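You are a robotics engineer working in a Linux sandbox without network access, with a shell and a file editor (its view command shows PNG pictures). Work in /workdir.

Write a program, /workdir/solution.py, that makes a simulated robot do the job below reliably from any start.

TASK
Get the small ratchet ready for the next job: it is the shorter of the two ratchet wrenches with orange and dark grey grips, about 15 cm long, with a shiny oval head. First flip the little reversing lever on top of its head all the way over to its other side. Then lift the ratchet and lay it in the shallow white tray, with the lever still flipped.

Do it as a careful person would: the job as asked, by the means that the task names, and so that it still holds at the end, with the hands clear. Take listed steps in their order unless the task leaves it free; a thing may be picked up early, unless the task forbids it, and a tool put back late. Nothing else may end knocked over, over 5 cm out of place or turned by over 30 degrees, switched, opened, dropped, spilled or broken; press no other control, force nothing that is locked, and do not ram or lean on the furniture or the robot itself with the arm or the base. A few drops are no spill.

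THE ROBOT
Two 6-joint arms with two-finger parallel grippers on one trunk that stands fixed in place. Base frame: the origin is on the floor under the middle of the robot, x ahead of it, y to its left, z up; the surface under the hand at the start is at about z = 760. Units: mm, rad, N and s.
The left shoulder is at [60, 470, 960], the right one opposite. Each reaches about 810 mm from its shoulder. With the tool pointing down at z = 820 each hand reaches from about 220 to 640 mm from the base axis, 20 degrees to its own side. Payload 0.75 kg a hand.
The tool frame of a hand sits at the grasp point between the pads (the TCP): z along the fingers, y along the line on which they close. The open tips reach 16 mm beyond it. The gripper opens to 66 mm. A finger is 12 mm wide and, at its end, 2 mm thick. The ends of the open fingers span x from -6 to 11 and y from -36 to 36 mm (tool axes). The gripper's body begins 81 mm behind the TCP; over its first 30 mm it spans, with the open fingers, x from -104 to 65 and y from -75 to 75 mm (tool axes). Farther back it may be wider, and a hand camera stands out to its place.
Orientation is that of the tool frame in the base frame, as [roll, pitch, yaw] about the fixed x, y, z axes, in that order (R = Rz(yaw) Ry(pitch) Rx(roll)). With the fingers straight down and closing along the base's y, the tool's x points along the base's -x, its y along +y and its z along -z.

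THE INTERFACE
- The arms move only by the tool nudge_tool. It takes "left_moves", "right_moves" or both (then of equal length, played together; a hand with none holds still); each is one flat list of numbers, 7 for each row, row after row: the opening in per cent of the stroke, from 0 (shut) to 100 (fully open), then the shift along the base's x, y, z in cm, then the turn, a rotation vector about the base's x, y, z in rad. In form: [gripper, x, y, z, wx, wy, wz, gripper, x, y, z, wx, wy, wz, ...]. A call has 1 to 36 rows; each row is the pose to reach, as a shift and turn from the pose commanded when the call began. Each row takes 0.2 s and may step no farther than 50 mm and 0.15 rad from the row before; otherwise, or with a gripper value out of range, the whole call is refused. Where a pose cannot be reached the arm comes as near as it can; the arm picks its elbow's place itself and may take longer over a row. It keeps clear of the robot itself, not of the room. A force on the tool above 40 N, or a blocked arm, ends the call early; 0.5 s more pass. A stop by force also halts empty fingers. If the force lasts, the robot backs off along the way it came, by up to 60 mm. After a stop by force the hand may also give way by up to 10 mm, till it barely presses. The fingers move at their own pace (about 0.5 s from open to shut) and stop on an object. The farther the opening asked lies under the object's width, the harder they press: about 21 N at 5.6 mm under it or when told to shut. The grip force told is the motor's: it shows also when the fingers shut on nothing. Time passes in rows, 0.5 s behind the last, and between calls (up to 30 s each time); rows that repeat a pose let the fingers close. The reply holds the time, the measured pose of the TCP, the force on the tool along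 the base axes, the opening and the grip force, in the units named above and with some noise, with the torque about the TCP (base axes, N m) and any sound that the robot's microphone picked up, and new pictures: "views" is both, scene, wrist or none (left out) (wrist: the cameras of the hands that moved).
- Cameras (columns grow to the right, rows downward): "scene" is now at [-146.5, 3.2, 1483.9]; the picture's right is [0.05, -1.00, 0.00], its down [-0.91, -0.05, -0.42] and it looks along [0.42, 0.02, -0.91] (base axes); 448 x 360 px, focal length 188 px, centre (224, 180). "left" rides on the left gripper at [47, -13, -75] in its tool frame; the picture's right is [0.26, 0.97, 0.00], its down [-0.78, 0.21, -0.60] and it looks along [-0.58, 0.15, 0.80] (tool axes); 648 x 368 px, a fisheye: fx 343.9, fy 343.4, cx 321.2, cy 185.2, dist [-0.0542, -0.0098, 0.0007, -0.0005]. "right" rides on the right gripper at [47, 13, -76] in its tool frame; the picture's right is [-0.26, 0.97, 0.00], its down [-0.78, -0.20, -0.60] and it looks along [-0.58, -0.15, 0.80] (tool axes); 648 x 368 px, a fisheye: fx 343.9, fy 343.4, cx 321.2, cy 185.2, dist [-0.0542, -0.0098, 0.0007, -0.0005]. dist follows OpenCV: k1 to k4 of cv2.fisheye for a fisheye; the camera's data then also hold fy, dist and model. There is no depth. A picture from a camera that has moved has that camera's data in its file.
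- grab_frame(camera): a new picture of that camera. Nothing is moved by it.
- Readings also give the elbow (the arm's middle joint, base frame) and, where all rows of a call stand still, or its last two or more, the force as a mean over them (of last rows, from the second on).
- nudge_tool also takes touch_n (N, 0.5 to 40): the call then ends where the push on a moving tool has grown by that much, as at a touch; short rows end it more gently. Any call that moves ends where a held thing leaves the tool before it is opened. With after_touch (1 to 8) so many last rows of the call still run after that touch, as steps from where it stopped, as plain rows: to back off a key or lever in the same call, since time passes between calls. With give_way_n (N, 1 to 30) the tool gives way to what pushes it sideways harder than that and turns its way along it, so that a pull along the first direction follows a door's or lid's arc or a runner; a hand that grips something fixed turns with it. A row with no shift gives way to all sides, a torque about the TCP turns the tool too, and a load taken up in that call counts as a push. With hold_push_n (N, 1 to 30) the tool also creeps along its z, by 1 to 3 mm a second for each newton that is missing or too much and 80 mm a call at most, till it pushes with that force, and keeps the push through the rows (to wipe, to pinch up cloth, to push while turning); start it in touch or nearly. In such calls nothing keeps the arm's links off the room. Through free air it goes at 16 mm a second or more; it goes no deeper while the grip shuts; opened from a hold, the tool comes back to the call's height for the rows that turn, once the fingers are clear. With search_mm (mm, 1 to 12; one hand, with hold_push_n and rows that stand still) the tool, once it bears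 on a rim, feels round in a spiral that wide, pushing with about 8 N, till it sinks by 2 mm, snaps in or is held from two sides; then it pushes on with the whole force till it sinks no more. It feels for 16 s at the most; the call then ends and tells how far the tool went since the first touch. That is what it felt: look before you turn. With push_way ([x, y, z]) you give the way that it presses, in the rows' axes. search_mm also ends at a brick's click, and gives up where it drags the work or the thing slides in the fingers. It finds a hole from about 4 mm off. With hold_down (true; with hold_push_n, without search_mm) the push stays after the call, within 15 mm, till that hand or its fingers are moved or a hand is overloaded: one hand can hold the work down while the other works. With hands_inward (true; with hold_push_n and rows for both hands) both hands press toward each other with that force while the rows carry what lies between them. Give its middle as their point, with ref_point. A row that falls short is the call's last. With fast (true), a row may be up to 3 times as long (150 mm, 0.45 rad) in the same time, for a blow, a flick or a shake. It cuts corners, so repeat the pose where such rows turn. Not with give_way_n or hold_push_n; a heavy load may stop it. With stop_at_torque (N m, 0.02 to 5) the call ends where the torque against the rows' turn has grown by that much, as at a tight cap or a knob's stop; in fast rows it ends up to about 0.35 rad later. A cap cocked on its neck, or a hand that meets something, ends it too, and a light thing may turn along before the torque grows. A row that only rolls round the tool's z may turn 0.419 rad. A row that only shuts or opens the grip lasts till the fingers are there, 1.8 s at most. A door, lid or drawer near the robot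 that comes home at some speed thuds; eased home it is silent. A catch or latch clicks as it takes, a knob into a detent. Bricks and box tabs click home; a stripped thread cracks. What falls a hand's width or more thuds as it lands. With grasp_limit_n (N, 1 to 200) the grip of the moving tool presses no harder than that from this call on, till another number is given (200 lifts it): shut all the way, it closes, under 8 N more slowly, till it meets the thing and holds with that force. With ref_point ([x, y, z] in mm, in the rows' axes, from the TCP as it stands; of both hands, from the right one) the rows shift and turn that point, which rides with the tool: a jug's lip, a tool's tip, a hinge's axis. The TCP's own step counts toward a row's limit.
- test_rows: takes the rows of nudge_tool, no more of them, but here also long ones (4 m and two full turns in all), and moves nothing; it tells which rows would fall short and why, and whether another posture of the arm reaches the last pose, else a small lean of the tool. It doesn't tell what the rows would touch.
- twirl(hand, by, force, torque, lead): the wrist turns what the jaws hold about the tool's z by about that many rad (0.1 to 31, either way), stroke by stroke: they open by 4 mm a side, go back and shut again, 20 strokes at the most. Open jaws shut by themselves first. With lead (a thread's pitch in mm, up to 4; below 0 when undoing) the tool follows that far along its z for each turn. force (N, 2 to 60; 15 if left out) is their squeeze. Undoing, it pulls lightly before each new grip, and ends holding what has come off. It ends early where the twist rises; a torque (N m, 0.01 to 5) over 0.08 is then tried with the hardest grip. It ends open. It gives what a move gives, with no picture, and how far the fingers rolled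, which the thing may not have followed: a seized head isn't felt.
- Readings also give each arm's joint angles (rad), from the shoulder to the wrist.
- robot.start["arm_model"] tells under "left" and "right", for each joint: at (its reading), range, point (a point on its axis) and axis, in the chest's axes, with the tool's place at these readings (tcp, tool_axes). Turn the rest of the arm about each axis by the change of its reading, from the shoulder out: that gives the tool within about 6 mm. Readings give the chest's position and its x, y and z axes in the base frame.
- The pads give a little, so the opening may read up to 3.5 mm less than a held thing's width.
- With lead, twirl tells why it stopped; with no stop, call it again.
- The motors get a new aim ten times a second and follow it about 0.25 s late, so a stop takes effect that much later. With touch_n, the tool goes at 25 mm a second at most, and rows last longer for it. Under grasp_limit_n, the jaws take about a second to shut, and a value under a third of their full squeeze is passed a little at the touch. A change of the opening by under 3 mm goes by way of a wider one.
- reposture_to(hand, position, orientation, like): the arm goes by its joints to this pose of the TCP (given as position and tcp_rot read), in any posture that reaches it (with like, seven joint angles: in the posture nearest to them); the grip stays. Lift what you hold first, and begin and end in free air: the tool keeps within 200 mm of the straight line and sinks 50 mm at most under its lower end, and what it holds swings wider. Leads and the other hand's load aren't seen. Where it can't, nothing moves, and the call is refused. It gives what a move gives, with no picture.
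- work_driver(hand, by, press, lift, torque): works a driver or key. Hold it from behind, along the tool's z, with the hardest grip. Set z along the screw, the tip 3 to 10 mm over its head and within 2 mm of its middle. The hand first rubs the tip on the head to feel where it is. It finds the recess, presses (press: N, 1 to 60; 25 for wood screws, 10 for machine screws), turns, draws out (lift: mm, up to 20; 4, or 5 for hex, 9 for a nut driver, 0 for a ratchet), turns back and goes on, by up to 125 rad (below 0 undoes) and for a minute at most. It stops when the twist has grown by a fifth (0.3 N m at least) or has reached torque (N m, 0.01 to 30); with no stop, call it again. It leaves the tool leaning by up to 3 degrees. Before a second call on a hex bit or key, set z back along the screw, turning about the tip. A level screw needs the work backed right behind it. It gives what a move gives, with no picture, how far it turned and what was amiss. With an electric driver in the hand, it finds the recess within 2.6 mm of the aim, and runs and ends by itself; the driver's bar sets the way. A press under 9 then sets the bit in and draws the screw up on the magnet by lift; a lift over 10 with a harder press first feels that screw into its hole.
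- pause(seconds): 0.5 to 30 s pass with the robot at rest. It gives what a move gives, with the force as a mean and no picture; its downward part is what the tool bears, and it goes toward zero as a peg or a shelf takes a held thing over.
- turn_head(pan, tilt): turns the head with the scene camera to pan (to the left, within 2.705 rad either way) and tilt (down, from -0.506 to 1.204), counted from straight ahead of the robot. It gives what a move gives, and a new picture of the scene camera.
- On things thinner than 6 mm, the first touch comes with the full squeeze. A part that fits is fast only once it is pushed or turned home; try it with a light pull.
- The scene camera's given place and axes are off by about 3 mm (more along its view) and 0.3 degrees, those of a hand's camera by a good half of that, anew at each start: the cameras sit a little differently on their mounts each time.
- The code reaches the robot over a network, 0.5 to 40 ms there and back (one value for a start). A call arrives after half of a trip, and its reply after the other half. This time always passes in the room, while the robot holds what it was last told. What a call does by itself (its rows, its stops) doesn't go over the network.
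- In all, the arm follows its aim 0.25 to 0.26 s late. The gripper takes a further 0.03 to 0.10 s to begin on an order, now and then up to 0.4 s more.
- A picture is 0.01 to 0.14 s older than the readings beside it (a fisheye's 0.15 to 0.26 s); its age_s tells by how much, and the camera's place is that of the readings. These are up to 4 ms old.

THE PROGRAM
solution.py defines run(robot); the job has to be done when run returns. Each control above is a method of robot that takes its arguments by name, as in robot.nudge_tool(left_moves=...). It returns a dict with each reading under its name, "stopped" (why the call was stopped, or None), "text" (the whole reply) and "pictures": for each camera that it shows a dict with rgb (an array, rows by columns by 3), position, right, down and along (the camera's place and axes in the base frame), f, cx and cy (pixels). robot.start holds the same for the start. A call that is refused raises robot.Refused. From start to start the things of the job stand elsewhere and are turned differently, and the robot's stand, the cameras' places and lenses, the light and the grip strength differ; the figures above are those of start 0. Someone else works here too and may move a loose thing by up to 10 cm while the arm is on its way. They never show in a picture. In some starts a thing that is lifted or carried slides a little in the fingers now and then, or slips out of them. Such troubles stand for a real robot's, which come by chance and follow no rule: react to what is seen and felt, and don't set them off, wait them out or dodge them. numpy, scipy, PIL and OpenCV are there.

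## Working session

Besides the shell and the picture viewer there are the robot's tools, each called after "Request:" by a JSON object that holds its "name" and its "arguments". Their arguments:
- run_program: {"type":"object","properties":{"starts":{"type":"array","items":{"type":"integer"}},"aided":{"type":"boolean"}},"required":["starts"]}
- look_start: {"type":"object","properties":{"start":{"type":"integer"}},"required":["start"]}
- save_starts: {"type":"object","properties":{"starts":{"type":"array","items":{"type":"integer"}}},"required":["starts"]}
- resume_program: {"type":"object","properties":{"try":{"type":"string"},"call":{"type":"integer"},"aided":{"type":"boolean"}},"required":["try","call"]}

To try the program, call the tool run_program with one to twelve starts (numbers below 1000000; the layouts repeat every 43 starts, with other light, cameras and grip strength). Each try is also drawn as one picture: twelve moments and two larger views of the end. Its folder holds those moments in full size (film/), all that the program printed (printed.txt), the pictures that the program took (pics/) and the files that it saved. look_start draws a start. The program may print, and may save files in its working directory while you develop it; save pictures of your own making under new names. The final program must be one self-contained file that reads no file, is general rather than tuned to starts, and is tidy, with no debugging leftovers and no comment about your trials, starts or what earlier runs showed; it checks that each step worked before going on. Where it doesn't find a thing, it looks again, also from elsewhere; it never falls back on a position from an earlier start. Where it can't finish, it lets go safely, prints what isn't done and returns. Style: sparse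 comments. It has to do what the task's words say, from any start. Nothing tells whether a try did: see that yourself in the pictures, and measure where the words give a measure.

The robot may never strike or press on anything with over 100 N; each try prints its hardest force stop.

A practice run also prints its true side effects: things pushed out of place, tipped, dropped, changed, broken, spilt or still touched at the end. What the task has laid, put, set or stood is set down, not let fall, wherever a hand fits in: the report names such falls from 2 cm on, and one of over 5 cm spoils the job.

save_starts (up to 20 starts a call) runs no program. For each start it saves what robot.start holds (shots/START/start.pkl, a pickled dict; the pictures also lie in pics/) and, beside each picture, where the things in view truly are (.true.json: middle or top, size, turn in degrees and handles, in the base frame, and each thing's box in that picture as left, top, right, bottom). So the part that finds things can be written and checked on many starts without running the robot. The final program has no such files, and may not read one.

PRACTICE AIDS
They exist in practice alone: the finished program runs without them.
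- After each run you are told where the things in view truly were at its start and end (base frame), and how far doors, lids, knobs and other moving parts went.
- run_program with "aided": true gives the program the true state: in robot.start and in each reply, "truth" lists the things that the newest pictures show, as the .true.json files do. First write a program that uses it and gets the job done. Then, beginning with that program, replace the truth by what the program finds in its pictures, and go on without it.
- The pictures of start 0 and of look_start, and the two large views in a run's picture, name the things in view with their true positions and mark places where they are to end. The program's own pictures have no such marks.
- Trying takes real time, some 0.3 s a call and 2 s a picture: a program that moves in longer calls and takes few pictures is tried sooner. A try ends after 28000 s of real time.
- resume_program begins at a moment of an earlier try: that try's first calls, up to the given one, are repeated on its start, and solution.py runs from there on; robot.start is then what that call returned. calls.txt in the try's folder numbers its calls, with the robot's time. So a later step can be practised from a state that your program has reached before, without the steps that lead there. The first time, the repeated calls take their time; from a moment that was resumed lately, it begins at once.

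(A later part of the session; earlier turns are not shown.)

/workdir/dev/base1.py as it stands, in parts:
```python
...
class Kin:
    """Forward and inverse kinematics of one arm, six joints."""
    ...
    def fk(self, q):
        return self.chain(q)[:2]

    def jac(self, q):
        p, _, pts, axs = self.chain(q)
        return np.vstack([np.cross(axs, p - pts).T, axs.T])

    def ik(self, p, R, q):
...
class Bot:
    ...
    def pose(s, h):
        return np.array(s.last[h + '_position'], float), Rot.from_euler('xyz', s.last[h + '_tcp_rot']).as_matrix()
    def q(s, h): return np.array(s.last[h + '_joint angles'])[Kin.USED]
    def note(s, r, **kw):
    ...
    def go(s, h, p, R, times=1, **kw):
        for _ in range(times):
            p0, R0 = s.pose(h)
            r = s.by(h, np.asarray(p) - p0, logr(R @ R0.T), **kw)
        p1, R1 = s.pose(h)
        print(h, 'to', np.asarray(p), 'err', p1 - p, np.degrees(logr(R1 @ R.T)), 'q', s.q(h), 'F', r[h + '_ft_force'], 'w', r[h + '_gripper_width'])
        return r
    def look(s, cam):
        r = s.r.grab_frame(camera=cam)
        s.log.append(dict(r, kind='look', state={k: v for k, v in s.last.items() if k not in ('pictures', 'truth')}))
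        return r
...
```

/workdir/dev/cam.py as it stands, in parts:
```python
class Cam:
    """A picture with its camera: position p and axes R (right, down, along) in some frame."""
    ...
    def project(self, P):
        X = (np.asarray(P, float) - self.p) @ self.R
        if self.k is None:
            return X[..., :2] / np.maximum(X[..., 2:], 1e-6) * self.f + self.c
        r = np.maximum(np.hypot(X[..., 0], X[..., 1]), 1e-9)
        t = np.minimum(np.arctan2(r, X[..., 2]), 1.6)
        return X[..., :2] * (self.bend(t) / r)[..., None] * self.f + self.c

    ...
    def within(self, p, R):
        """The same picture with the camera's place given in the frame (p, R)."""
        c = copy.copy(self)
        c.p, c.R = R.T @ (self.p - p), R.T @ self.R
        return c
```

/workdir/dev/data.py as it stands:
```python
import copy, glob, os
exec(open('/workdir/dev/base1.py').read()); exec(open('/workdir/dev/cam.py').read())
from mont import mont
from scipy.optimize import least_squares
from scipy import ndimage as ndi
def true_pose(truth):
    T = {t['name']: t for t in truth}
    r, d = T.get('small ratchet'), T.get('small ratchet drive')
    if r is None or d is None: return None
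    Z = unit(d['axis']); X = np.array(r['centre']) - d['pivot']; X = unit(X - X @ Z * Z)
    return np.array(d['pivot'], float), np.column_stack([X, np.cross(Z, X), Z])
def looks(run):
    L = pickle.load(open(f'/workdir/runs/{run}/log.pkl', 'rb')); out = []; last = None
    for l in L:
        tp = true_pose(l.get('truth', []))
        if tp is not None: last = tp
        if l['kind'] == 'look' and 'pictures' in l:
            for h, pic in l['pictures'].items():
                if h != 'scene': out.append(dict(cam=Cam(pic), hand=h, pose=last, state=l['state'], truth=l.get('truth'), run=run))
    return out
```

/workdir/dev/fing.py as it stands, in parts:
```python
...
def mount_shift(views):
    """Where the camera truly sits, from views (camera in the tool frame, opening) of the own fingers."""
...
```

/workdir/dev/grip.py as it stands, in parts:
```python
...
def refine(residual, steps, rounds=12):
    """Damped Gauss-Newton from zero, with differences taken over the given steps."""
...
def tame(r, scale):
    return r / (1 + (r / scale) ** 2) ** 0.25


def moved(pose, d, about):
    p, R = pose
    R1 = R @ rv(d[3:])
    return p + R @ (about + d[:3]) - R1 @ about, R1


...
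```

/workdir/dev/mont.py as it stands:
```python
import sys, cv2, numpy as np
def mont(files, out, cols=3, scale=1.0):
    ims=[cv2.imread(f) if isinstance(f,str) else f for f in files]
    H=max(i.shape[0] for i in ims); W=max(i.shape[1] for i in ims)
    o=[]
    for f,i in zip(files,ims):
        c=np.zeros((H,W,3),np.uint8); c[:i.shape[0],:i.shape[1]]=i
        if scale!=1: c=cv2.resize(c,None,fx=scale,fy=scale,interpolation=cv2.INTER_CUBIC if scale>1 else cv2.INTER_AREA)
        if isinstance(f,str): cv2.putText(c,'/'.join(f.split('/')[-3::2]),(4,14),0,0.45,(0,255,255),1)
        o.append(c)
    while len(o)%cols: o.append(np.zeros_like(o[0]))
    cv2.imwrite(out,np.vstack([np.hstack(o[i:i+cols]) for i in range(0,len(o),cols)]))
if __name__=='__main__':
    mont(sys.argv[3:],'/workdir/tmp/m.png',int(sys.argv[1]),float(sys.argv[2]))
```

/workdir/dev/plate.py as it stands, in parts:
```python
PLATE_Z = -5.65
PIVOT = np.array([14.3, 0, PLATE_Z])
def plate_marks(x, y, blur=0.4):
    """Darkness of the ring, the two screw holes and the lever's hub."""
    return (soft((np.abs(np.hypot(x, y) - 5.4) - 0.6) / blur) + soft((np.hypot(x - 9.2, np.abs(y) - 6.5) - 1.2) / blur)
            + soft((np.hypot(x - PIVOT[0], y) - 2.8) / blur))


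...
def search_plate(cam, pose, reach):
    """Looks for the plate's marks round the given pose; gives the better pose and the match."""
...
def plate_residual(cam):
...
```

```bash
cd /workdir/dev; cat > head.py <<'EOF'
import copy

import cv2
import numpy as np
from scipy import ndimage as ndi
from scipy.spatial.transform import Rotation as Rot

UP = np.array([0, 0, 1.])
STROKE = 66.


class Trouble(Exception):
    pass


def unit(v):
    v = np.asarray(v, float)
    return v / np.linalg.norm(v)


def rv(v):
    return cv2.Rodrigues(np.asarray(v, float))[0]


def logr(R):
    return Rot.from_matrix(R).as_rotvec()


def frame(z, x):
    z = unit(z)
    x = unit(x - np.dot(x, z) * z)
    return np.column_stack([x, np.cross(z, x), z])


def join(a, b):
    return a[0] + a[1] @ b[0], a[1] @ b[1]


def inverse(a):
    return -a[1].T @ a[0], a[1].T


EOF
sed -n '/^class Kin/,/^class Bot/p' base1.py | sed '$d' > kinc.py
cat > arm0.py <<'EOF'


class Arm:
    def __init__(self, job, side):
        self.job, self.side = job, side
        self.kin = Kin(job.last, side)
        self.opening = STROKE
        self.mount = Cam(job.last['pictures'][side]).within(*self.pose)
        self.finger_views = []
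        self.shift = np.zeros(3)

    @property
    def pose(self):
        r = self.job.last
        return np.array(r[self.side + '_position']), Rot.from_euler('xyz', r[self.side + '_tcp_rot']).as_matrix()

    @property
    def q(self):
        return np.array(self.job.last[self.side + '_joint angles'])[Kin.USED]

    @property
    def width(self):
        return self.job.last[self.side + '_gripper_width']

    def rows(self, steps, **options):
        rows = [float(v) for d, w in steps for v in (self.opening / STROKE * 100, *(np.asarray(d) / 10), *w)]
        self.job.last = self.job.robot.nudge_tool(**{self.side + '_moves': rows}, **options)
        return self.job.last['stopped']

    def by(self, shift, turn=(0, 0, 0), step=25., **options):
        shift, turn = np.asarray(shift, float), np.asarray(turn, float)
        n = int(np.clip(np.ceil(max(np.linalg.norm(shift) / step, np.linalg.norm(turn) / 0.12)), 1, 35))
        return self.rows([(shift * min(i, n) / n, turn * min(i, n) / n) for i in range(1, n + 2)], **options)

    def go(self, pose, tries=2, within=2., **options):
        for _ in range(tries):
            p, R = self.pose
            shift, turn = pose[0] - p, logr(pose[1] @ R.T)
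            if np.linalg.norm(shift) < within and np.linalg.norm(turn) < 0.02:
                break
            if self.by(shift, turn, **options):
                return True

    def creep(self, target, tries=4):
        """Small exact move by waist and wrist alone; shoulder and elbow stick too much for it."""
        free = [0, 3, 4, 5]
        for _ in range(tries):
            error, q = target - self.pose[0], self.q
            if np.linalg.norm(error) < 0.5:
                break
            J = self.kin.jac(q)[:, free] * np.array([1, 1, 1, 15, 15, 15])[:, None]
            dq = np.zeros(6)
            dq[free] = np.linalg.lstsq(J, np.r_[error, 0, 0, 0], rcond=None)[0]
            (p0, R0), (p1, R1) = self.kin.fk(q), self.kin.fk(q + dq)
            self.by(p1 - p0, logr(R1 @ R0.T))

    def grip(self, opening, **options):
        self.opening = float(np.clip(opening, 0, STROKE))
        return self.rows([(np.zeros(3), np.zeros(3))] * 2, **options)

    def reposture(self, q):
        p, R = self.kin.fk(q)
        self.job.last = self.job.robot.reposture_to(
            hand=self.side, position=p.tolist(), orientation=Rot.from_matrix(R).as_euler('xyz').tolist(),
            like=np.insert(q, 2, 0).tolist())

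    def look(self):
        """A new picture, with the camera placed in the tool frame."""
        cam = Cam(self.job.robot.grab_frame(camera=self.side)['pictures'][self.side])
        cam.p, cam.R = self.mount.p + self.shift, self.mount.R
        return cam

    def calibrate(self, cam):
        cam = copy.copy(cam)
        cam.p = self.mount.p
        self.finger_views.append((cam, self.opening))
        self.shift, score = mount_shift(self.finger_views)
        print('calib', self.side, self.mount.p + self.shift, score)
EOF
cat > spy.py <<'EOF'


import pickle
np.set_printoptions(precision=2, suppress=True, linewidth=160)
class Spy:
    def __init__(s, robot):
        s.r = robot; s.start = robot.start; s.Refused = robot.Refused; s.log = []; s.truth = robot.start.get('truth', [])
    def __getattr__(s, name):
        def call(**kw):
            r = getattr(s.r, name)(**kw)
            if r.get('truth'): s.truth = r['truth']
            if r['stopped']: print('   STOP', r['stopped'])
            for l in r['text'].split('\n'):
                if any(w in l.lower() for w in ('out of reach', 'sound', 'click', 'thud', 'microphone')): print('   >', l[:200])
            return r
        return call
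    def thing(s, name):
        for x in s.truth:
            if x['name'] == name: return x
        return {}
EOF
cat > e8.py <<'EOF'
class Job: pass
LOG=[]
def fit_both(cam, pose, reach):
    pose, match = search_plate(cam, pose, reach)
    f = plate_residual(cam); ab = np.array([9, 0, PLATE_Z])
    x, r = refine(lambda d: np.r_[tame(f(moved(pose, d, ab)), .3), d[3:] / .1], np.array([.1, .1, .2, .02, .02, .01]))
    return moved(pose, x, ab), match, r.std()
def run(robot):
    try: main(Spy(robot))
    finally: pickle.dump(LOG, open('log.pkl', 'wb'))
def main(robot):
    job = Job(); job.robot = robot; job.last = pickle.load(open('/workdir/shots/8/start.pkl', 'rb'))
    L, Rt = Arm(job, 'left'), Arm(job, 'right'); Rt.opening = 0
    job.last = robot.start
    X = unit([-1, -0.035, 0]); N = unit([-0.03, 0.89, 0.45])
    rat = (np.array([360, -13, 973.]) + 5.65 * N, frame(-N, X))
    def tool_at(x, y, h, w):
        R = frame([np.sin(.09), 0, np.cos(.09)], np.array([-1., 0, 0]))
        return PIVOT + [x, y, -h] - R @ [8.5, w / 2, 16], R
    W = 40
    far = join(rat, tool_at(-25, -20, 70, W))
    L.reposture(L.kin.ik(*far, [0.7, 0.3, 1.8, -1.7, -0.8, -0.25]))
    for w in (66, 25, W):
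        L.grip(w); L.calibrate(L.look())
    def see(tag, reach=8):
        nonlocal rat
        cam = L.look(); pose, match, rms = fit_both(cam, join(inverse(L.pose), rat), reach)
        rat = join(L.pose, pose); t = inverse(pose)
        c = t[0] + t[1] @ [8.5, L.opening / 2, 16] - PIVOT
        now = robot.thing('small ratchet reverse lever').get('now')
        print(tag, 'corner', c, 'rot', np.degrees(logr(t[1] @ tool_at(0, 0, 0, 0)[1].T)), 'match %.2f %.2f' % (match, rms), 'rat', rat[0], 'lever', now, 'w', L.width, job.last['left_grip_force'], 'true', robot.thing('small ratchet drive').get('pivot'), robot.thing('small ratchet drive').get('axis'), L.q)
        LOG.append(dict(cam=cam, pose=pose, tool=L.pose, now=now, tag=tag, truth=robot.truth, w=L.opening))
    see('far', 35)
    for x, y, h in ((-10, -15, 45), (0, -12, 25), (5, -10, 12), (5, -10, 12)):
        L.go(join(rat, tool_at(x, y, h, W)), step=10); see('h%d' % h, 15)
    for h in (7, 4, 2.5, 1):
        for k in range(2):
            L.creep(join(rat, tool_at(5, -9, h, W))[0] + (join(rat, tool_at(5, -9, h, W))[1] - L.pose[1]) @ [8.5, W / 2, 16]); see('h%.1f' % h)
        if h > 5: continue
        for y in (-4, -2, 0, 1.6):
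            L.grip(W - 2 * (y + 9)); see('  y%.1f' % y)
        L.grip(W); see('open')
        if LOG[-1]['now'] and LOG[-1]['now'] > 20: break
    L.go(join(rat, tool_at(0, -15, 25, W))); see('away')
EOF
cat head.py kinc.py cam.py fing.py grip.py plate.py arm0.py spy.py e8.py > ../solution.py
```

```text
(no output)
```

Request:
{"name": "resume_program", "arguments": {"try": "010_start8", "call": 74, "aided": true}}

```text
start 8: the program crashed; ended at 127 s after 85 calls; force stops 0; side effects: small ratchet is still touched; picture: runs/013_start8/film.png
truly, at the start (base frame, mm): small ratchet middle [266.0, -28.0, 771.0], turned -101.0 degrees; spares tray top [386.0, -213.0, 763.0], turned -72.0 degrees; star bit socket middle [288.0, 28.0, 791.0], turned -101.0 degrees; loose bolt middle [530.0, -363.0, 768.0], turned -21.0 degrees; loose bolt middle [537.0, -337.0, 768.0], turned 68.0 degrees; small ratchet drive middle [281.0, 29.0, 779.0], turned to 0.0 degrees (shut 0.0, open 360.0); loose bolt middle [562.0, -373.0, 768.0], turned 13.0 degrees; loose bolt middle [556.0, -401.0, 768.0], turned 111.0 degrees; bolt tray middle [560.0, -380.0, 770.0], turned -88.0 degrees; loose bolt middle [533.0, -429.0, 768.0], turned -33.0 degrees; spares tray middle [386.0, -213.0, 771.0], turned -72.0 degrees; loose bolt middle [586.0, -338.0, 768.0], turned -86.0 degrees; loose bolt middle [584.0, -391.0, 768.0], turned -37.0 degrees; loose bolt middle [584.0, -431.0, 768.0], turned 115.0 degrees; test pump middle [745.0, -320.0, 941.0], slid to -0.0 (shut 0.0, open 55.0); bit case catch middle [606.0, -5.0, 785.0], turned to -0.0 degrees (shut 0.0, open 25.0)
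truly, at the end (base frame, mm): small ratchet reverse lever middle [344.0, -3.0, 984.0], turned to -25.0 degrees (shut -25.0, open 25.0); small ratchet middle [301.0, -11.0, 979.0], turned -178.0 degrees; spares tray top [386.0, -213.0, 763.0], turned -72.0 degrees; small ratchet drive middle [361.0, -18.0, 975.0], turned to 0.0 degrees (shut 0.0, open 360.0); small ratchet release button middle [360.0, -3.0, 983.0], slid to -0.0 (shut 0.0, open 3.0); star bit socket middle [361.0, -30.0, 969.0], turned -178.0 degrees; spares tray middle [386.0, -213.0, 771.0], turned -72.0 degrees; long spline bit middle [568.0, 178.0, 774.0], turned -102.0 degrees; long spline bit middle [583.0, 175.0, 774.0], turned -102.0 degrees; bit case lid middle [632.0, 52.0, 772.0], turned to 180.0 degrees (shut 0.0, open 180.0); bit case middle [657.0, 166.0, 770.0], turned -102.0 degrees; big ratchet middle [663.0, 256.0, 778.0], turned 177.0 degrees; spinner handle middle [585.0, 356.0, 772.0], turned 100.0 degrees; loose bolt middle [537.0, -337.0, 768.0], turned 68.0 degrees
truly, parts that move: small ratchet drive turns from 0 (shut) to 360 (open) degrees: 0 at the start, 0 to 0 on the way, 0 at the end; test pump slides from 0 (shut) to 55 (open) mm: -0 at the start, -0 to -0 on the way, -0 at the end; bit case catch turns from 0 (shut) to 25 (open) degrees: -0 at the start, -0 to -0 on the way, -0 at the end; bit case lid turns from 0 (shut) to 180 (open) degrees: 180 at the start, 180 to 180 on the way, 180 at the end; small ratchet reverse lever turns from -25 (shut) to 25 (open) degrees: -25 at the start, -25 to -25 on the way, -25 at the end; small ratchet release button slides from 0 (shut) to 3 (open) mm: -0 at the start, -0 to -0 on the way, -0 at the end
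4 976.6 ] lever -25.0 w 19.3 0.0 true [360.0, -15.0, 976.0] [0.03, -0.89, -0.45] [ 0.85  0.24  2.02 -1.28 -0.65 -0.65]
open corner [ 5.83 -8.34 -2.12] rot [-0.08 -3.4  -0.36] match 0.92 0.11 rat [335.8  -11.61 976.6 ] lever -25.0 w 40.5 0.0 true [360.0, -15.0, 976.0] [0.03, -0.89, -0.45] [ 0.85  0.24  2.02 -1.29 -0.65 -0.65]
h1.0 corner [ 5.07 -8.7  -1.47] rot [-0.04 -3.93 -0.29] match 0.90 0.12 rat [335.69 -11.77 976.63] lever -25.0 w 40.5 0.0 true [360.0, -15.0, 976.0] [0.03, -0.89, -0.45] [ 0.85  0.24  2.02 -1.27 -0.64 -0.66]
h1.0 corner [ 6.23 -7.24 -0.96] rot [-0.84 -3.61 -0.18] match 0.91 0.11 rat [335.94 -11.99 977.09] lever -25.0 w 40.5 0.1 true [361.0, -15.0, 976.0] [0.03, -0.89, -0.45] [ 0.86  0.24  2.02 -1.28 -0.64 -0.66]
  y-4.0 corner [ 5.08 -3.3  -0.92] rot [-0.68 -3.7  -0.  ] match 0.89 0.11 rat [335.48 -11.71 976.89] lever -25.0 w 30.3 0.1 true [361.0, -15.0, 976.0] [0.03, -0.89, -0.45] [ 0.86  0.24  2.02 -1.26 -0.64 -0.67]
  y-2.0 corner [ 5.72 -0.33 -0.83] rot [-0.87 -3.72 -0.14] match 0.89 0.11 rat [335.47 -11.81 977.06] lever -25.0 w 26.3 0.0 true [361.0, -15.0, 976.0] [0.03, -0.89, -0.45] [ 0.86  0.24  2.02 -1.27 -0.64 -0.66]
  y0.0 corner [ 4.89  0.87 -1.06] rot [-0.88 -3.98 -0.13] match 0.92 0.11 rat [335.51 -11.92 977.04] lever -25.0 w 22.4 0.1 true [361.0, -15.0, 976.0] [0.03, -0.89, -0.45] [ 0.86  0.24  2.02 -1.26 -0.64 -0.67]
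  y1.6 corner [ 5.59  3.57 -1.07] rot [-1.03 -3.7  -0.05] match 0.90 0.12 rat [335.46 -12.08 977.39] lever -25.0 w 19.5 0.0 true [361.0, -15.0, 977.0] [0.03, -0.89, -0.45] [ 0.86  0.24  2.02 -1.27 -0.64 -0.66]
open corner [ 5.11 -7.48 -0.68] rot [-0.47 -4.23 -0.29] match 0.91 0.11 rat [335.53 -11.87 977.42] lever -25.0 w 40.3 0.2 true [361.0, -15.0, 977.0] [0.03, -0.89, -0.45] [ 0.86  0.24  2.02 -1.27 -0.64 -0.67]
away corner [ -0.35 -14.88 -21.76] rot [ 1.34  2.01 -0.37] match 0.89 0.11 rat [335.12  -7.02 976.58] lever -25.0 w 40.3 0.0 true [361.0, -15.0, 977.0] [0.03, -0.89, -0.45] [ 0.78  0.2   2.01 -1.45 -0.76 -0.53]
Traceback (most recent call last):
  File "solution.py", line 427, in run
    finally: pickle.dump(LOG, open('log.pkl', 'wb'))
             ~~~~~~~~~~~^^^^^^^^^^^^^^^^^^^^^^^^^^^^
_pickle.PicklingError: Can't pickle <class '<run_path>.Cam'>: import of module '<run_path>' failed
```

```bash
cd /workdir; cut -c1-175 runs/013_start8/printed.txt | head -32; ls runs/013_start8/pics | grep png | tr '\n' ' '; python3 - <<'EOF'
import glob,cv2,sys
sys.path.insert(0,'dev')
from mont import mont
F=sorted(glob.glob('runs/013_start8/pics/*left.png'))
mont([cv2.imread(f)[20:200,220:420] for f in F[-12:]],'tmp/m.png',4,2.4)
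EOF
```

```text
calib left [ 49.42 -14.79 -77.9 ] 1.3314211875869855
calib left [ 49.42 -14.79 -77.9 ] 1.177612779946579
calib left [ 49.3  -14.76 -77.52] 1.0910901565775328
far corner [-46.87 -23.13 -58.28] rot [ 0.01  2.08 -1.54] match 0.95 0.09 rat [339.69   4.4  970.47] lever -25.0 w 40.3 0.0 true [360.0, -14.0, 973.0] [0.03, -0.89, -0.45] [ 0
h45 corner [-16.41 -14.06 -48.38] rot [-2.6   2.52  0.53] match 0.90 0.12 rat [336.49  -0.56 972.01] lever -25.0 w 40.3 0.0 true [360.0, -14.0, 974.0] [0.03, -0.89, -0.45] [ 0
h25 corner [ -1.2  -12.   -29.91] rot [-2.07 -0.57  0.49] match 0.90 0.11 rat [335.06  -5.96 973.54] lever -25.0 w 40.3 0.0 true [360.0, -14.0, 974.0] [0.03, -0.89, -0.45] [ 0
h12 corner [  4.54  -8.35 -13.65] rot [-1.06 -1.3   0.22] match 0.89 0.11 rat [334.95  -9.96 974.04] lever -25.0 w 40.3 0.0 true [360.0, -14.0, 974.0] [0.03, -0.89, -0.45] [ 0
h12 corner [  5.14 -11.73 -11.29] rot [ 0.41 -0.57  0.01] match 0.89 0.11 rat [335.04  -9.75 974.11] lever -25.0 w 40.3 0.1 true [360.0, -14.0, 974.0] [0.03, -0.89, -0.45] [ 0
h7.0 corner [ 4.13 -8.04 -7.22] rot [-0.98 -2.59 -0.09] match 0.89 0.11 rat [335.01 -10.56 974.28] lever -25.0 w 40.3 0.1 true [360.0, -14.0, 974.0] [0.03, -0.89, -0.45] [ 0.8
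h7.0 corner [ 4.95 -8.89 -6.99] rot [-0.31 -1.64  0.37] match 0.88 0.11 rat [334.86 -10.62 974.35] lever -25.0 w 40.3 0.0 true [360.0, -14.0, 974.0] [0.03, -0.89, -0.45] [ 0.8
h4.0 corner [ 5.97 -7.77 -4.08] rot [-1.31 -2.35  0.15] match 0.89 0.11 rat [335.4  -11.18 974.79] lever -25.0 w 40.3 0.1 true [360.0, -14.0, 975.0] [0.03, -0.89, -0.45] [ 0.8
h4.0 corner [ 4.25 -9.86 -3.83] rot [-0.14 -3.2   0.38] match 0.89 0.11 rat [335.65 -10.91 975.43] lever -25.0 w 40.3 0.1 true [360.0, -14.0, 975.0] [0.03, -0.89, -0.45] [ 0.8
  y-4.0 corner [ 4.95 -3.6  -3.72] rot [-0.44 -3.21 -0.3 ] match 0.89 0.11 rat [335.48 -10.99 975.51] lever -25.0 w 30.3 0.1 true [360.0, -15.0, 975.0] [0.03, -0.89, -0.45] [ 
  y-2.0 corner [ 4.72 -1.85 -3.94] rot [-0.91 -2.97  0.14] match 0.91 0.11 rat [335.45 -11.24 975.58] lever -25.0 w 26.5 0.0 true [360.0, -15.0, 975.0] [0.03, -0.89, -0.45] [ 
  y0.0 corner [ 4.98  0.54 -3.7 ] rot [-0.47 -2.91  0.19] match 0.91 0.12 rat [335.49 -10.97 975.61] lever -25.0 w 22.3 0.1 true [360.0, -15.0, 975.0] [0.03, -0.89, -0.45] [ 0
  y1.6 corner [ 5.25  2.6  -3.81] rot [-0.8  -2.57  0.  ] match 0.91 0.11 rat [335.48 -11.08 975.68] lever -25.0 w 19.3 0.0 true [360.0, -15.0, 975.0] [0.03, -0.89, -0.45] [ 0
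open corner [ 5.51 -7.59 -3.38] rot [-0.64 -2.56 -0.04] match 0.91 0.11 rat [335.37 -10.99 975.71] lever -25.0 w 40.3 0.1 true [360.0, -15.0, 975.0] [0.03, -0.89, -0.45] [ 0.8
h2.5 corner [ 4.6  -8.58 -2.58] rot [-0.51 -3.18  0.1 ] match 0.90 0.11 rat [335.52 -11.14 976.15] lever -25.0 w 40.3 0.0 true [360.0, -15.0, 976.0] [0.03, -0.89, -0.45] [ 0.8
h2.5 corner [ 5.05 -8.95 -2.48] rot [-0.71 -3.35 -0.12] match 0.92 0.11 rat [335.5  -11.55 976.44] lever -25.0 w 40.3 0.1 true [360.0, -15.0, 976.0] [0.03, -0.89, -0.45] [ 0.8
  y-4.0 corner [ 6.39 -3.37 -2.49] rot [-0.61 -2.82 -0.14] match 0.92 0.11 rat [335.54 -11.62 976.29] lever -25.0 w 30.1 0.0 true [360.0, -15.0, 976.0] [0.03, -0.89, -0.45] [ 
  y-2.0 corner [ 6.32 -1.36 -2.61] rot [-0.61 -2.93  0.4 ] match 0.92 0.11 rat [335.49 -11.85 976.26] lever -25.0 w 26.5 0.1 true [360.0, -15.0, 976.0] [0.03, -0.89, -0.45] [ 
  y0.0 corner [ 6.83  0.   -2.55] rot [-0.32 -2.43  0.12] match 0.92 0.11 rat [335.6  -11.71 976.27] lever -25.0 w 22.3 0.1 true [360.0, -15.0, 976.0] [0.03, -0.89, -0.45] [ 0
  y1.6 corner [ 5.7   1.95 -2.31] rot [-0.2  -3.07 -0.22] match 0.89 0.11 rat [335.86 -11.54 976.6 ] lever -25.0 w 19.3 0.0 true [360.0, -15.0, 976.0] [0.03, -0.89, -0.45] [ 0
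open corner [ 5.83 -8.34 -2.12] rot [-0.08 -3.4  -0.36] match 0.92 0.11 rat [335.8  -11.61 976.6 ] lever -25.0 w 40.5 0.0 true [360.0, -15.0, 976.0] [0.03, -0.89, -0.45] [ 0.8
h1.0 corner [ 5.07 -8.7  -1.47] rot [-0.04 -3.93 -0.29] match 0.90 0.12 rat [335.69 -11.77 976.63] lever -25.0 w 40.5 0.0 true [360.0, -15.0, 976.0] [0.03, -0.89, -0.45] [ 0.8
h1.0 corner [ 6.23 -7.24 -0.96] rot [-0.84 -3.61 -0.18] match 0.91 0.11 rat [335.94 -11.99 977.09] lever -25.0 w 40.5 0.1 true [361.0, -15.0, 976.0] [0.03, -0.89, -0.45] [ 0.8
  y-4.0 corner [ 5.08 -3.3  -0.92] rot [-0.68 -3.7  -0.  ] match 0.89 0.11 rat [335.48 -11.71 976.89] lever -25.0 w 30.3 0.1 true [361.0, -15.0, 976.0] [0.03, -0.89, -0.45] [ 
  y-2.0 corner [ 5.72 -0.33 -0.83] rot [-0.87 -3.72 -0.14] match 0.89 0.11 rat [335.47 -11.81 977.06] lever -25.0 w 26.3 0.0 true [361.0, -15.0, 976.0] [0.03, -0.89, -0.45] [ 
  y0.0 corner [ 4.89  0.87 -1.06] rot [-0.88 -3.98 -0.13] match 0.92 0.11 rat [335.51 -11.92 977.04] lever -25.0 w 22.4 0.1 true [361.0, -15.0, 976.0] [0.03, -0.89, -0.45] [ 0
  y1.6 corner [ 5.59  3.57 -1.07] rot [-1.03 -3.7  -0.05] match 0.90 0.12 rat [335.46 -12.08 977.39] lever -25.0 w 19.5 0.0 true [361.0, -15.0, 977.0] [0.03, -0.89, -0.45] [ 0
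open corner [ 5.11 -7.48 -0.68] rot [-0.47 -4.23 -0.29] match 0.91 0.11 rat [335.53 -11.87 977.42] lever -25.0 w 40.3 0.2 true [361.0, -15.0, 977.0] [0.03, -0.89, -0.45] [ 0.8
away corner [ -0.35 -14.88 -21.76] rot [ 1.34  2.01 -0.37] match 0.89 0.11 rat [335.12  -7.02 976.58] lever -25.0 w 40.3 0.0 true [361.0, -15.0, 977.0] [0.03, -0.89, -0.45] [ 
091_left.png 093_left.png 095_left.png 096_left.png 100_left.png 103_left.png 106_left.png 110_left.png 113_left.png 118_left.png 123_left.png 129_left.png 131_left.png 133_left.png 136_left.png 138_left.png 140_left.png 144_left.png 148_left.png 150_left.png 152_left.png 154_left.png 156_left.png 159_left.png 162_left.png 167_left.png 170_left.png 172_left.png 174_left.png 176_left.png 178_left.png 182_left.png 
```

View /workdir/tmp/m.png

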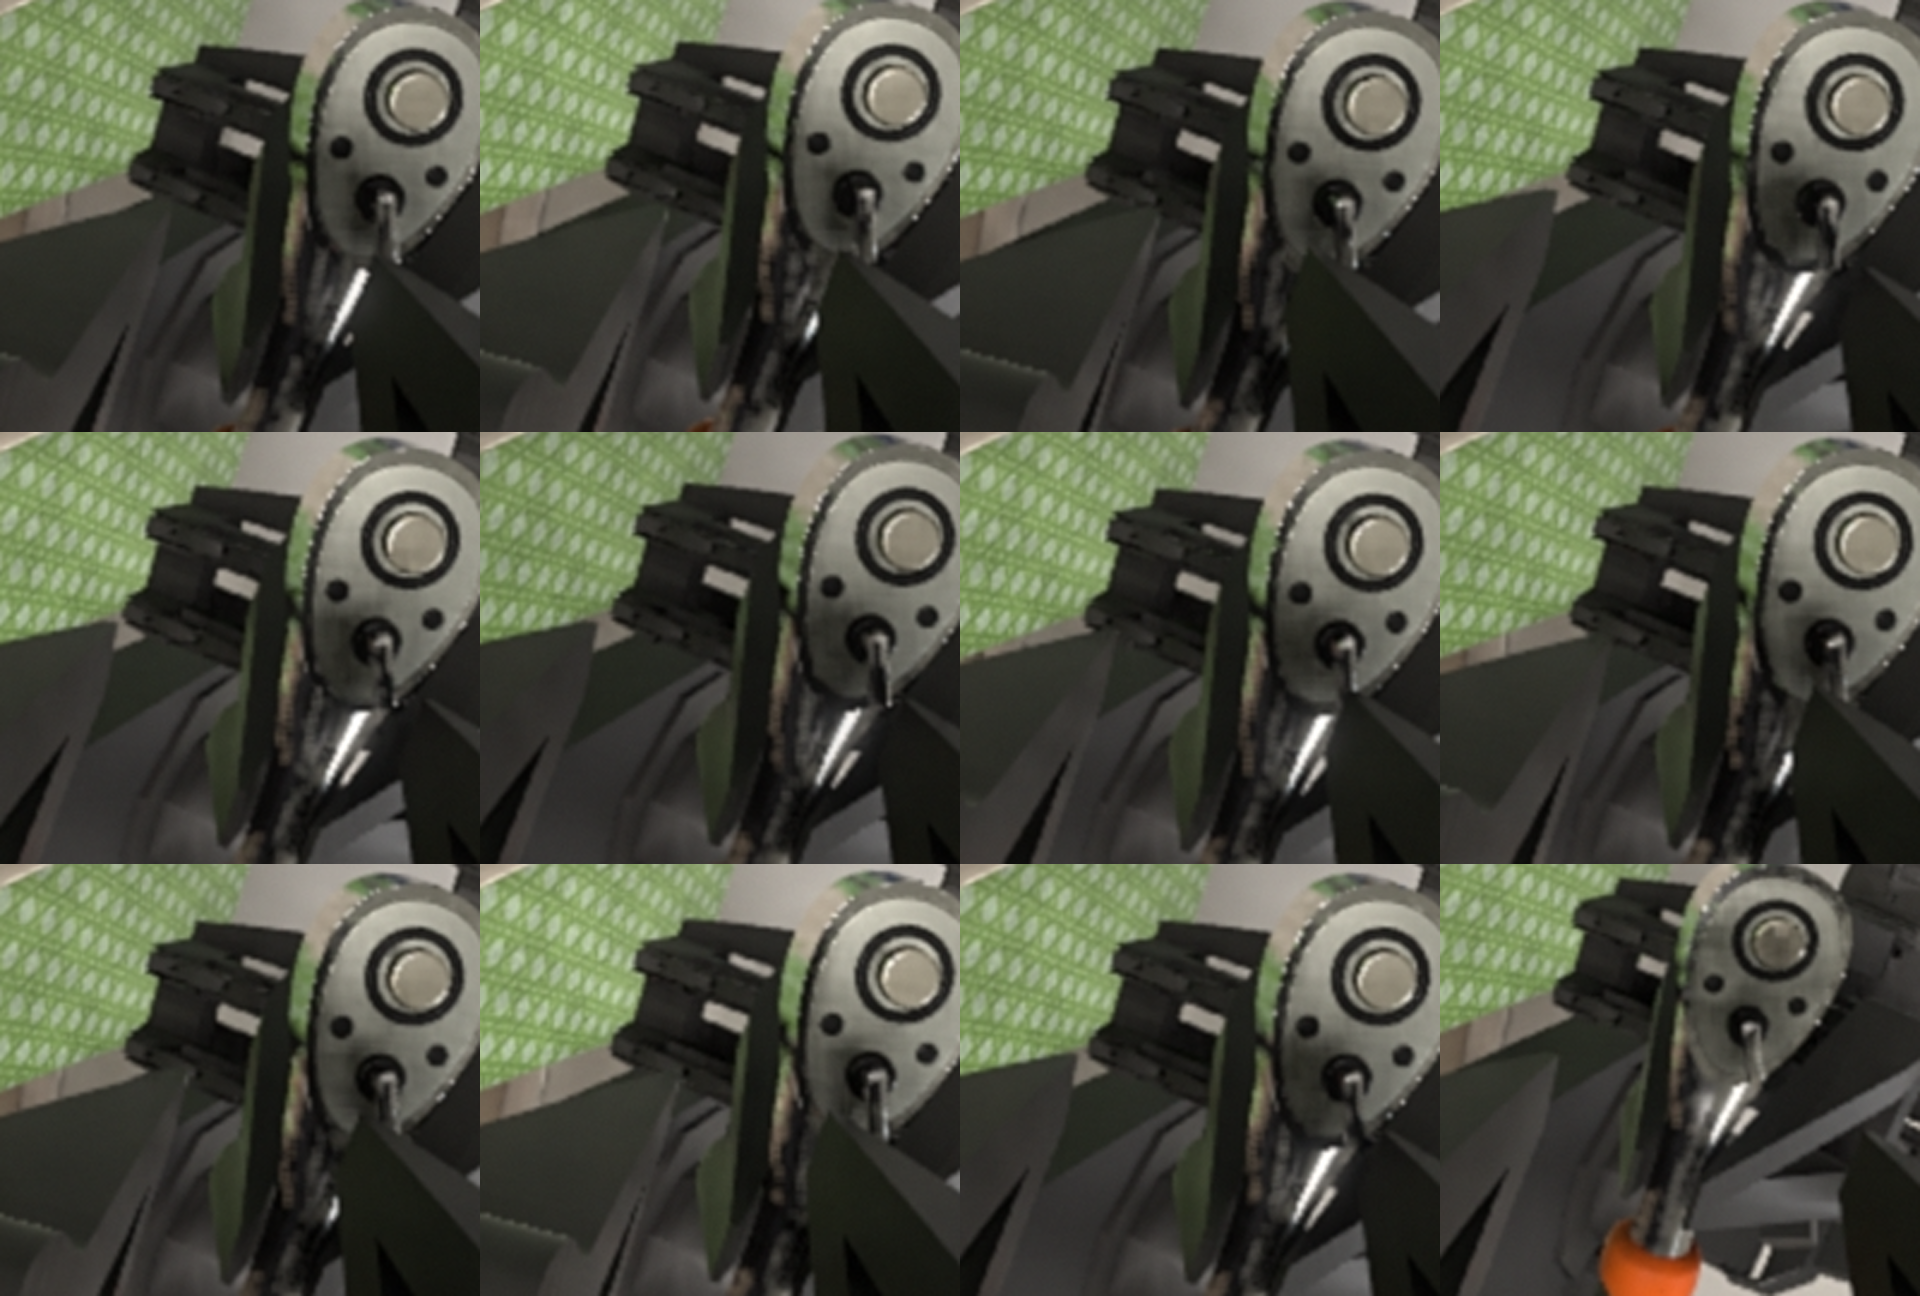

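```bash
cd /workdir/dev; python3 - <<'EOF'
s=open('e8.py').read()
s=s.replace("LOG.append(dict(cam=cam,","LOG.append(dict(cam=cam.__dict__,")
s=s.replace("for h in (7, 4, 2.5, 1):","for h in (7, 2, 0, -1.5, -3, -4.5, -6):").replace("if h > 5: continue","if h > 1: continue").replace("for y in (-4, -2, 0, 1.6):","for y in (-2, 1.6):")
s=s.replace(", robot.thing('small ratchet drive').get('axis'), L.q)",", robot.thing('small ratchet drive').get('axis'), Rt.pose[0])").replace("'rot', np.degrees(logr(t[1] @ tool_at(0, 0, 0, 0)[1].T)), ","")
s=s.replace("tool_at(5, -9, h, W)","tool_at(6, -9, h, W)")
s+="    print(robot.thing('small ratchet reverse lever'), robot.thing('small ratchet release button'), robot.thing('small ratchet drive'))\n"
open('e8.py','w').write(s)
EOF
cat head.py kinc.py cam.py fing.py grip.py plate.py arm0.py spy.py e8.py > ../solution.py
```

```text
(no output)
```

Request:
{"name": "resume_program", "arguments": {"try": "010_start8", "call": 74, "aided": true}}

```text
start 8: the program ran to its end; ended at 120 s after 70 calls; force stops 0; side effects: small ratchet is still touched; picture: runs/014_start8/film.png
truly, at the start (base frame, mm): small ratchet middle [266.0, -28.0, 771.0], turned -101.0 degrees; spares tray top [386.0, -213.0, 763.0], turned -72.0 degrees; star bit socket middle [288.0, 28.0, 791.0], turned -101.0 degrees; loose bolt middle [530.0, -363.0, 768.0], turned -21.0 degrees; loose bolt middle [537.0, -337.0, 768.0], turned 68.0 degrees; small ratchet drive middle [281.0, 29.0, 779.0], turned to 0.0 degrees (shut 0.0, open 360.0); loose bolt middle [562.0, -373.0, 768.0], turned 13.0 degrees; loose bolt middle [556.0, -401.0, 768.0], turned 111.0 degrees; bolt tray middle [560.0, -380.0, 770.0], turned -88.0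 degrees; loose bolt middle [533.0, -429.0, 768.0], turned -33.0 degrees; spares tray middle [386.0, -213.0, 771.0], turned -72.0 degrees; loose bolt middle [586.0, -338.0, 768.0], turned -86.0 degrees; loose bolt middle [584.0, -391.0, 768.0], turned -37.0 degrees; loose bolt middle [584.0, -431.0, 768.0], turned 115.0 degrees; test pump middle [745.0, -320.0, 941.0], slid to -0.0 (shut 0.0, open 55.0); bit case catch middle [606.0, -5.0, 785.0], turned to -0.0 degrees (shut 0.0, open 25.0)
truly, at the end (base frame, mm): small ratchet reverse lever middle [344.0, -3.0, 981.0], turned to 25.0 degrees (shut -25.0, open 25.0); small ratchet middle [301.0, -13.0, 978.0], turned -178.0 degrees; spares tray top [386.0, -213.0, 763.0], turned -72.0 degrees; small ratchet drive middle [361.0, -19.0, 975.0], turned to -0.0 degrees (shut 0.0, open 360.0); small ratchet release button middle [360.0, -4.0, 981.0], slid to -0.0 (shut 0.0, open 3.0); star bit socket middle [361.0, -31.0, 969.0], turned -178.0 degrees; spares tray middle [386.0, -213.0, 771.0], turned -72.0 degrees; long spline bit middle [568.0, 178.0, 774.0], turned -102.0 degrees; long spline bit middle [583.0, 175.0, 774.0], turned -102.0 degrees; bit case lid middle [632.0, 52.0, 772.0], turned to 180.0 degrees (shut 0.0, open 180.0); bit case middle [657.0, 166.0, 770.0], turned -102.0 degrees; big ratchet middle [663.0, 256.0, 778.0], turned 177.0 degrees; loose bolt middle [537.0, -337.0, 768.0], turned 68.0 degrees
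truly, parts that move: small ratchet drive turns from 0 (shut) to 360 (open) degrees: 0 at the start, 0 to 0 on the way, -0 at the end; test pump slides from 0 (shut) to 55 (open) mm: -0 at the start, -0 to -0 on the way, -0 at the end; bit case catch turns from 0 (shut) to 25 (open) degrees: -0 at the start, -0 to -0 on the way, -0 at the end; bit case lid turns from 0 (shut) to 180 (open) degrees: 180 at the start, 180 to 180 on the way, 180 at the end; small ratchet reverse lever turns from -25 (shut) to 25 (open) degrees: -25 at the start, -25 to 25 on the way, 25 at the end; small ratchet release button slides from 0 (shut) to 3 (open) mm: -0 at the start, -0 to -0 on the way, -0 at the end
41 -12.54 976.34] lever -25.0 w 40.3 0.1 true [360.0, -14.0, 975.0] [0.03, -0.89, -0.45] [329.1 -20.  983.1]
h0.0 corner [ 7.77 -9.62  0.05] match 0.91 0.11 rat [335.95 -12.51 976.75] lever -25.0 w 40.3 0.1 true [360.0, -15.0, 975.0] [0.03, -0.89, -0.45] [328.9 -20.1 983.6]
h0.0 corner [ 3.94 -9.59 -0.49] match 0.91 0.11 rat [335.09 -12.7  976.56] lever -25.0 w 40.3 0.1 true [360.0, -15.0, 975.0] [0.03, -0.89, -0.45] [328.9 -20.2 983.8]
  y-2.0 corner [ 5.03 -2.72 -1.51] match 0.92 0.10 rat [335.75 -13.94 977.07] lever -24.8 w 26.4 0.0 true [360.0, -16.0, 976.0] [0.01, -0.91, -0.42] [329.1 -20.3 983.8]
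  y1.6 corner [ 5.09  1.25 -1.99] match 0.91 0.11 rat [335.75 -14.18 977.26] lever -24.8 w 19.2 0.0 true [360.0, -16.0, 976.0] [0.01, -0.91, -0.42] [329.  -20.3 983.9]
open corner [ 5.13 -8.98 -1.28] match 0.92 0.11 rat [335.73 -14.32 977.34] lever -24.8 w 40.4 0.1 true [360.0, -16.0, 976.0] [0.01, -0.91, -0.42] [329.  -20.3 983.9]
h-1.5 corner [ 6.02 -7.23  1.36] match 0.91 0.11 rat [336.36 -15.22 978.62] lever -24.8 w 40.4 0.0 true [360.0, -16.0, 976.0] [0.01, -0.91, -0.42] [329.  -20.3 983.9]
h-1.5 corner [  6.   -10.89   1.49] match 0.90 0.11 rat [336.07 -15.05 978.47] lever -24.9 w 40.4 0.0 true [360.0, -16.0, 976.0] [0.01, -0.9, -0.43] [329.  -20.3 984.1]
  y-2.0 corner [ 5.63 -2.64  1.  ] match 0.88 0.11 rat [336.31 -14.58 977.92] lever -4.9 w 26.8 0.5 true [361.0, -16.0, 976.0] [0.01, -0.91, -0.41] [329.2 -20.4 984. ]
   > heard: click
  y1.6 corner [6.84 0.15 1.32] match 0.89 0.12 rat [336.66 -12.69 977.14] lever 25.0 w 18.8 0.7 true [361.0, -16.0, 975.0] [0.03, -0.93, -0.36] [329.2 -20.4 983.7]
open corner [ 5.24 -9.77  1.58] match 0.89 0.11 rat [336.25 -14.28 977.72] lever 25.0 w 39.6 0.1 true [361.0, -16.0, 976.0] [0.03, -0.91, -0.42] [329.2 -20.4 983.7]
away corner [  0.08  -9.7  -20.79] match 0.89 0.11 rat [333.86 -11.78 976.49] lever 25.0 w 39.6 0.1 true [361.0, -16.0, 976.0] [0.03, -0.91, -0.42] [329.1 -20.4 983.9]
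{'name': 'small ratchet reverse lever', 'centre': [344.0, -3.0, 981.0], 'moves': 'turns', 'axis': [0.03, -0.91, -0.42], 'pivot': [346.0, -6.0, 981.0], 'now': 25.0, 'shut_open': [-25.0, 25.0]} {'name': 'small ratchet release button', 'centre': [360.0, -4.0, 981.0], 'moves': 'slides', 'axis': [0.03, -0.91, -0.42], 'now': -0.0, 'shut_open': [0.0, 3.0]} {'name': 'small ratchet drive', 'centre': [361.0, -19.0, 975.0], 'moves': 'turns', 'axis': [0.03, -0.91, -0.42], 'pivot': [361.0, -16.0, 976.0], 'now': -0.0, 'shut_open': [0.0, 360.0]}
```

```bash
cd /workdir; cat runs/014_start8/printed.txt | head -24
```

```text
calib left [ 49.42 -14.79 -77.9 ] 1.3314211875869855
calib left [ 49.42 -14.79 -77.9 ] 1.1783962733330515
calib left [ 49.3  -14.76 -77.52] 1.090368605292935
far corner [-46.87 -23.13 -58.28] match 0.95 0.09 rat [339.69   4.4  970.47] lever -25.0 w 40.3 0.0 true [360.0, -14.0, 973.0] [0.03, -0.89, -0.45] [329.  -19.2 981.8]
h45 corner [-16.41 -14.06 -48.38] match 0.90 0.12 rat [336.49  -0.56 972.01] lever -25.0 w 40.3 0.0 true [360.0, -14.0, 974.0] [0.03, -0.89, -0.45] [328.9 -19.5 981.9]
h25 corner [ -0.6  -10.45 -29.99] match 0.90 0.11 rat [334.93  -6.13 973.32] lever -25.0 w 40.3 0.0 true [360.0, -14.0, 974.0] [0.03, -0.89, -0.45] [329.  -19.6 982.4]
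h12 corner [  5.32  -9.2  -13.77] match 0.86 0.11 rat [334.55  -9.75 973.26] lever -25.0 w 40.3 0.0 true [360.0, -14.0, 974.0] [0.03, -0.89, -0.45] [329.  -19.7 982.5]
h12 corner [  4.91 -11.21 -10.96] match 0.92 0.10 rat [334.12 -10.28 974.06] lever -25.0 w 40.3 0.1 true [360.0, -14.0, 974.0] [0.03, -0.89, -0.45] [329.  -19.7 982.7]
h7.0 corner [ 6.96 -8.51 -7.84] match 0.90 0.11 rat [335.22 -10.8  974.12] lever -25.0 w 40.3 0.1 true [360.0, -14.0, 974.0] [0.03, -0.89, -0.45] [329.  -19.8 982.7]
h7.0 corner [ 5.9  -8.14 -7.12] match 0.90 0.11 rat [334.95 -11.1  974.77] lever -25.0 w 40.3 0.1 true [360.0, -14.0, 974.0] [0.03, -0.89, -0.45] [329.  -19.9 982.9]
h2.0 corner [ 7.13 -9.15 -3.01] match 0.89 0.11 rat [335.39 -12.33 975.76] lever -25.0 w 40.3 0.1 true [360.0, -14.0, 975.0] [0.03, -0.89, -0.45] [329.1 -19.9 982.8]
h2.0 corner [ 7.86 -7.78 -1.49] match 0.89 0.11 rat [335.41 -12.54 976.34] lever -25.0 w 40.3 0.1 true [360.0, -14.0, 975.0] [0.03, -0.89, -0.45] [329.1 -20.  983.1]
h0.0 corner [ 7.77 -9.62  0.05] match 0.91 0.11 rat [335.95 -12.51 976.75] lever -25.0 w 40.3 0.1 true [360.0, -15.0, 975.0] [0.03, -0.89, -0.45] [328.9 -20.1 983.6]
h0.0 corner [ 3.94 -9.59 -0.49] match 0.91 0.11 rat [335.09 -12.7  976.56] lever -25.0 w 40.3 0.1 true [360.0, -15.0, 975.0] [0.03, -0.89, -0.45] [328.9 -20.2 983.8]
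  y-2.0 corner [ 5.03 -2.72 -1.51] match 0.92 0.10 rat [335.75 -13.94 977.07] lever -24.8 w 26.4 0.0 true [360.0, -16.0, 976.0] [0.01, -0.91, -0.42] [329.1 -20.3 983.8]
  y1.6 corner [ 5.09  1.25 -1.99] match 0.91 0.11 rat [335.75 -14.18 977.26] lever -24.8 w 19.2 0.0 true [360.0, -16.0, 976.0] [0.01, -0.91, -0.42] [329.  -20.3 983.9]
open corner [ 5.13 -8.98 -1.28] match 0.92 0.11 rat [335.73 -14.32 977.34] lever -24.8 w 40.4 0.1 true [360.0, -16.0, 976.0] [0.01, -0.91, -0.42] [329.  -20.3 983.9]
h-1.5 corner [ 6.02 -7.23  1.36] match 0.91 0.11 rat [336.36 -15.22 978.62] lever -24.8 w 40.4 0.0 true [360.0, -16.0, 976.0] [0.01, -0.91, -0.42] [329.  -20.3 983.9]
h-1.5 corner [  6.   -10.89   1.49] match 0.90 0.11 rat [336.07 -15.05 978.47] lever -24.9 w 40.4 0.0 true [360.0, -16.0, 976.0] [0.01, -0.9, -0.43] [329.  -20.3 984.1]
  y-2.0 corner [ 5.63 -2.64  1.  ] match 0.88 0.11 rat [336.31 -14.58 977.92] lever -4.9 w 26.8 0.5 true [361.0, -16.0, 976.0] [0.01, -0.91, -0.41] [329.2 -20.4 984. ]
   > heard: click
  y1.6 corner [6.84 0.15 1.32] match 0.89 0.12 rat [336.66 -12.69 977.14] lever 25.0 w 18.8 0.7 true [361.0, -16.0, 975.0] [0.03, -0.93, -0.36] [329.2 -20.4 983.7]
open corner [ 5.24 -9.77  1.58] match 0.89 0.11 rat [336.25 -14.28 977.72] lever 25.0 w 39.6 0.1 true [361.0, -16.0, 976.0] [0.03, -0.91, -0.42] [329.2 -20.4 983.7]
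away corner [  0.08  -9.7  -20.79] match 0.89 0.11 rat [333.86 -11.78 976.49] lever 25.0 w 39.6 0.1 true [361.0, -16.0, 976.0] [0.03, -0.91, -0.42] [329.1 -20.4 983.9]
```

```bash
cd /workdir/dev; cat > g1.py <<'EOF'
exec(open('data.py').read())
for f in ('fing','grip','plate'): exec(open(f+'.py').read())
A={}
seen=set()
for f in glob.glob('../runs/*/log.pkl'):
    try: L=pickle.load(open(f,'rb'))
    except Exception: continue
    for l in L:
        T={t['name']:t for t in l.get('truth') or []}
        d=T.get('small ratchet drive'); r=T.get('small ratchet')
        if not d or not r: continue
        a=np.radians(r['yaw']); p,R=true_pose(l['truth'])
        for n,k in (('small ratchet reverse lever','pivot'),('small ratchet reverse lever','centre'),('small ratchet release button','centre'),('small ratchet','centre'),('star bit socket','centre')):
            if n in T:
                key=(n,k,tuple(T[n][k]),tuple(p))
                if key in seen: continue
                seen.add(key); A.setdefault((n,k,T[n].get('now',0)>20),[]).append(R.T@(T[n][k]-p))
for k,v in A.items(): print(k,len(v),np.mean(v,0),np.std(v,0))
L=pickle.load(open('../runs/014_start8/log.pkl','rb'))
def mk(d):
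    c=Cam.__new__(Cam); c.__dict__=d; return c
ims=[]
for i in (3,5,7,9,12,15,16,18):
    l=L[i]; c=mk(l['cam']); mm=.08
    x,y=np.meshgrid(np.arange(-14,28,mm),np.arange(-14,14,mm)); P=np.stack([x,y,x*0+PLATE_Z],-1)
    uv=c.project(l['pose'][0]+P@l['pose'][1].T).astype('f4'); im=cv2.remap(c.rgb[:,:,::-1],uv,None,cv2.INTER_CUBIC)
    im=(255*(im/255.)**.7).astype('u1')
    for k in range(-10,28,5):
        for j in range(-10,14,5): cv2.circle(im,(int((k+14)/mm),int((j+14)/mm)),1,(0,0,255),-1)
    cs,_=cv2.findContours((plate_marks(x,y,.05)>.5).astype('u1'),cv2.RETR_LIST,1)
    if i in(5,18): cv2.drawContours(im,cs,-1,(255,255,0),1)
    ims.append(im); print(l['tag'],inverse(l['pose'])[0]+inverse(l['pose'])[1]@c.p if 0 else l['pose'][1].T@(c.p-l['pose'][0]))
mont(ims,'../tmp/m.png',3,1.2)
EOF
python3 g1.py
```

```text
('small ratchet', 'centre', False) 42 [59.22 -0.   -5.66] [0.46 0.   0.46]
('star bit socket', 'centre', False) 43 [-0.13  0.05 16.88] [0.46 0.4  0.37]
('small ratchet reverse lever', 'pivot', False) 16 [ 14.11   0.09 -11.31] [0.49 0.3  0.38]
('small ratchet reverse lever', 'centre', False) 16 [ 15.79  -0.51 -14.15] [0.44 0.35 0.32]
('small ratchet release button', 'centre', False) 16 [ -0.11   0.11 -13.01] [0.36 0.39 0.44]
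('small ratchet reverse lever', 'pivot', True) 2 [ 14.67   0.03 -11.39] [0.01 0.66 0.19]
('small ratchet reverse lever', 'centre', True) 2 [ 16.57   0.78 -14.42] [0.   0.28 0.02]
h12 [ -29.86   22.98 -109.62]
h7.0 [ -24.88   24.43 -105.17]
h2.0 [ -22.     21.97 -102.27]
h0.0 [-19.92  21.4  -99.91]
  y1.6 [ -20.86   19.1  -102.81]
h-1.5 [ -19.41   15.76 -100.76]
  y-2.0 [ -20.08   16.19 -100.7 ]
open [-23.22  16.02 -99.6 ]
```

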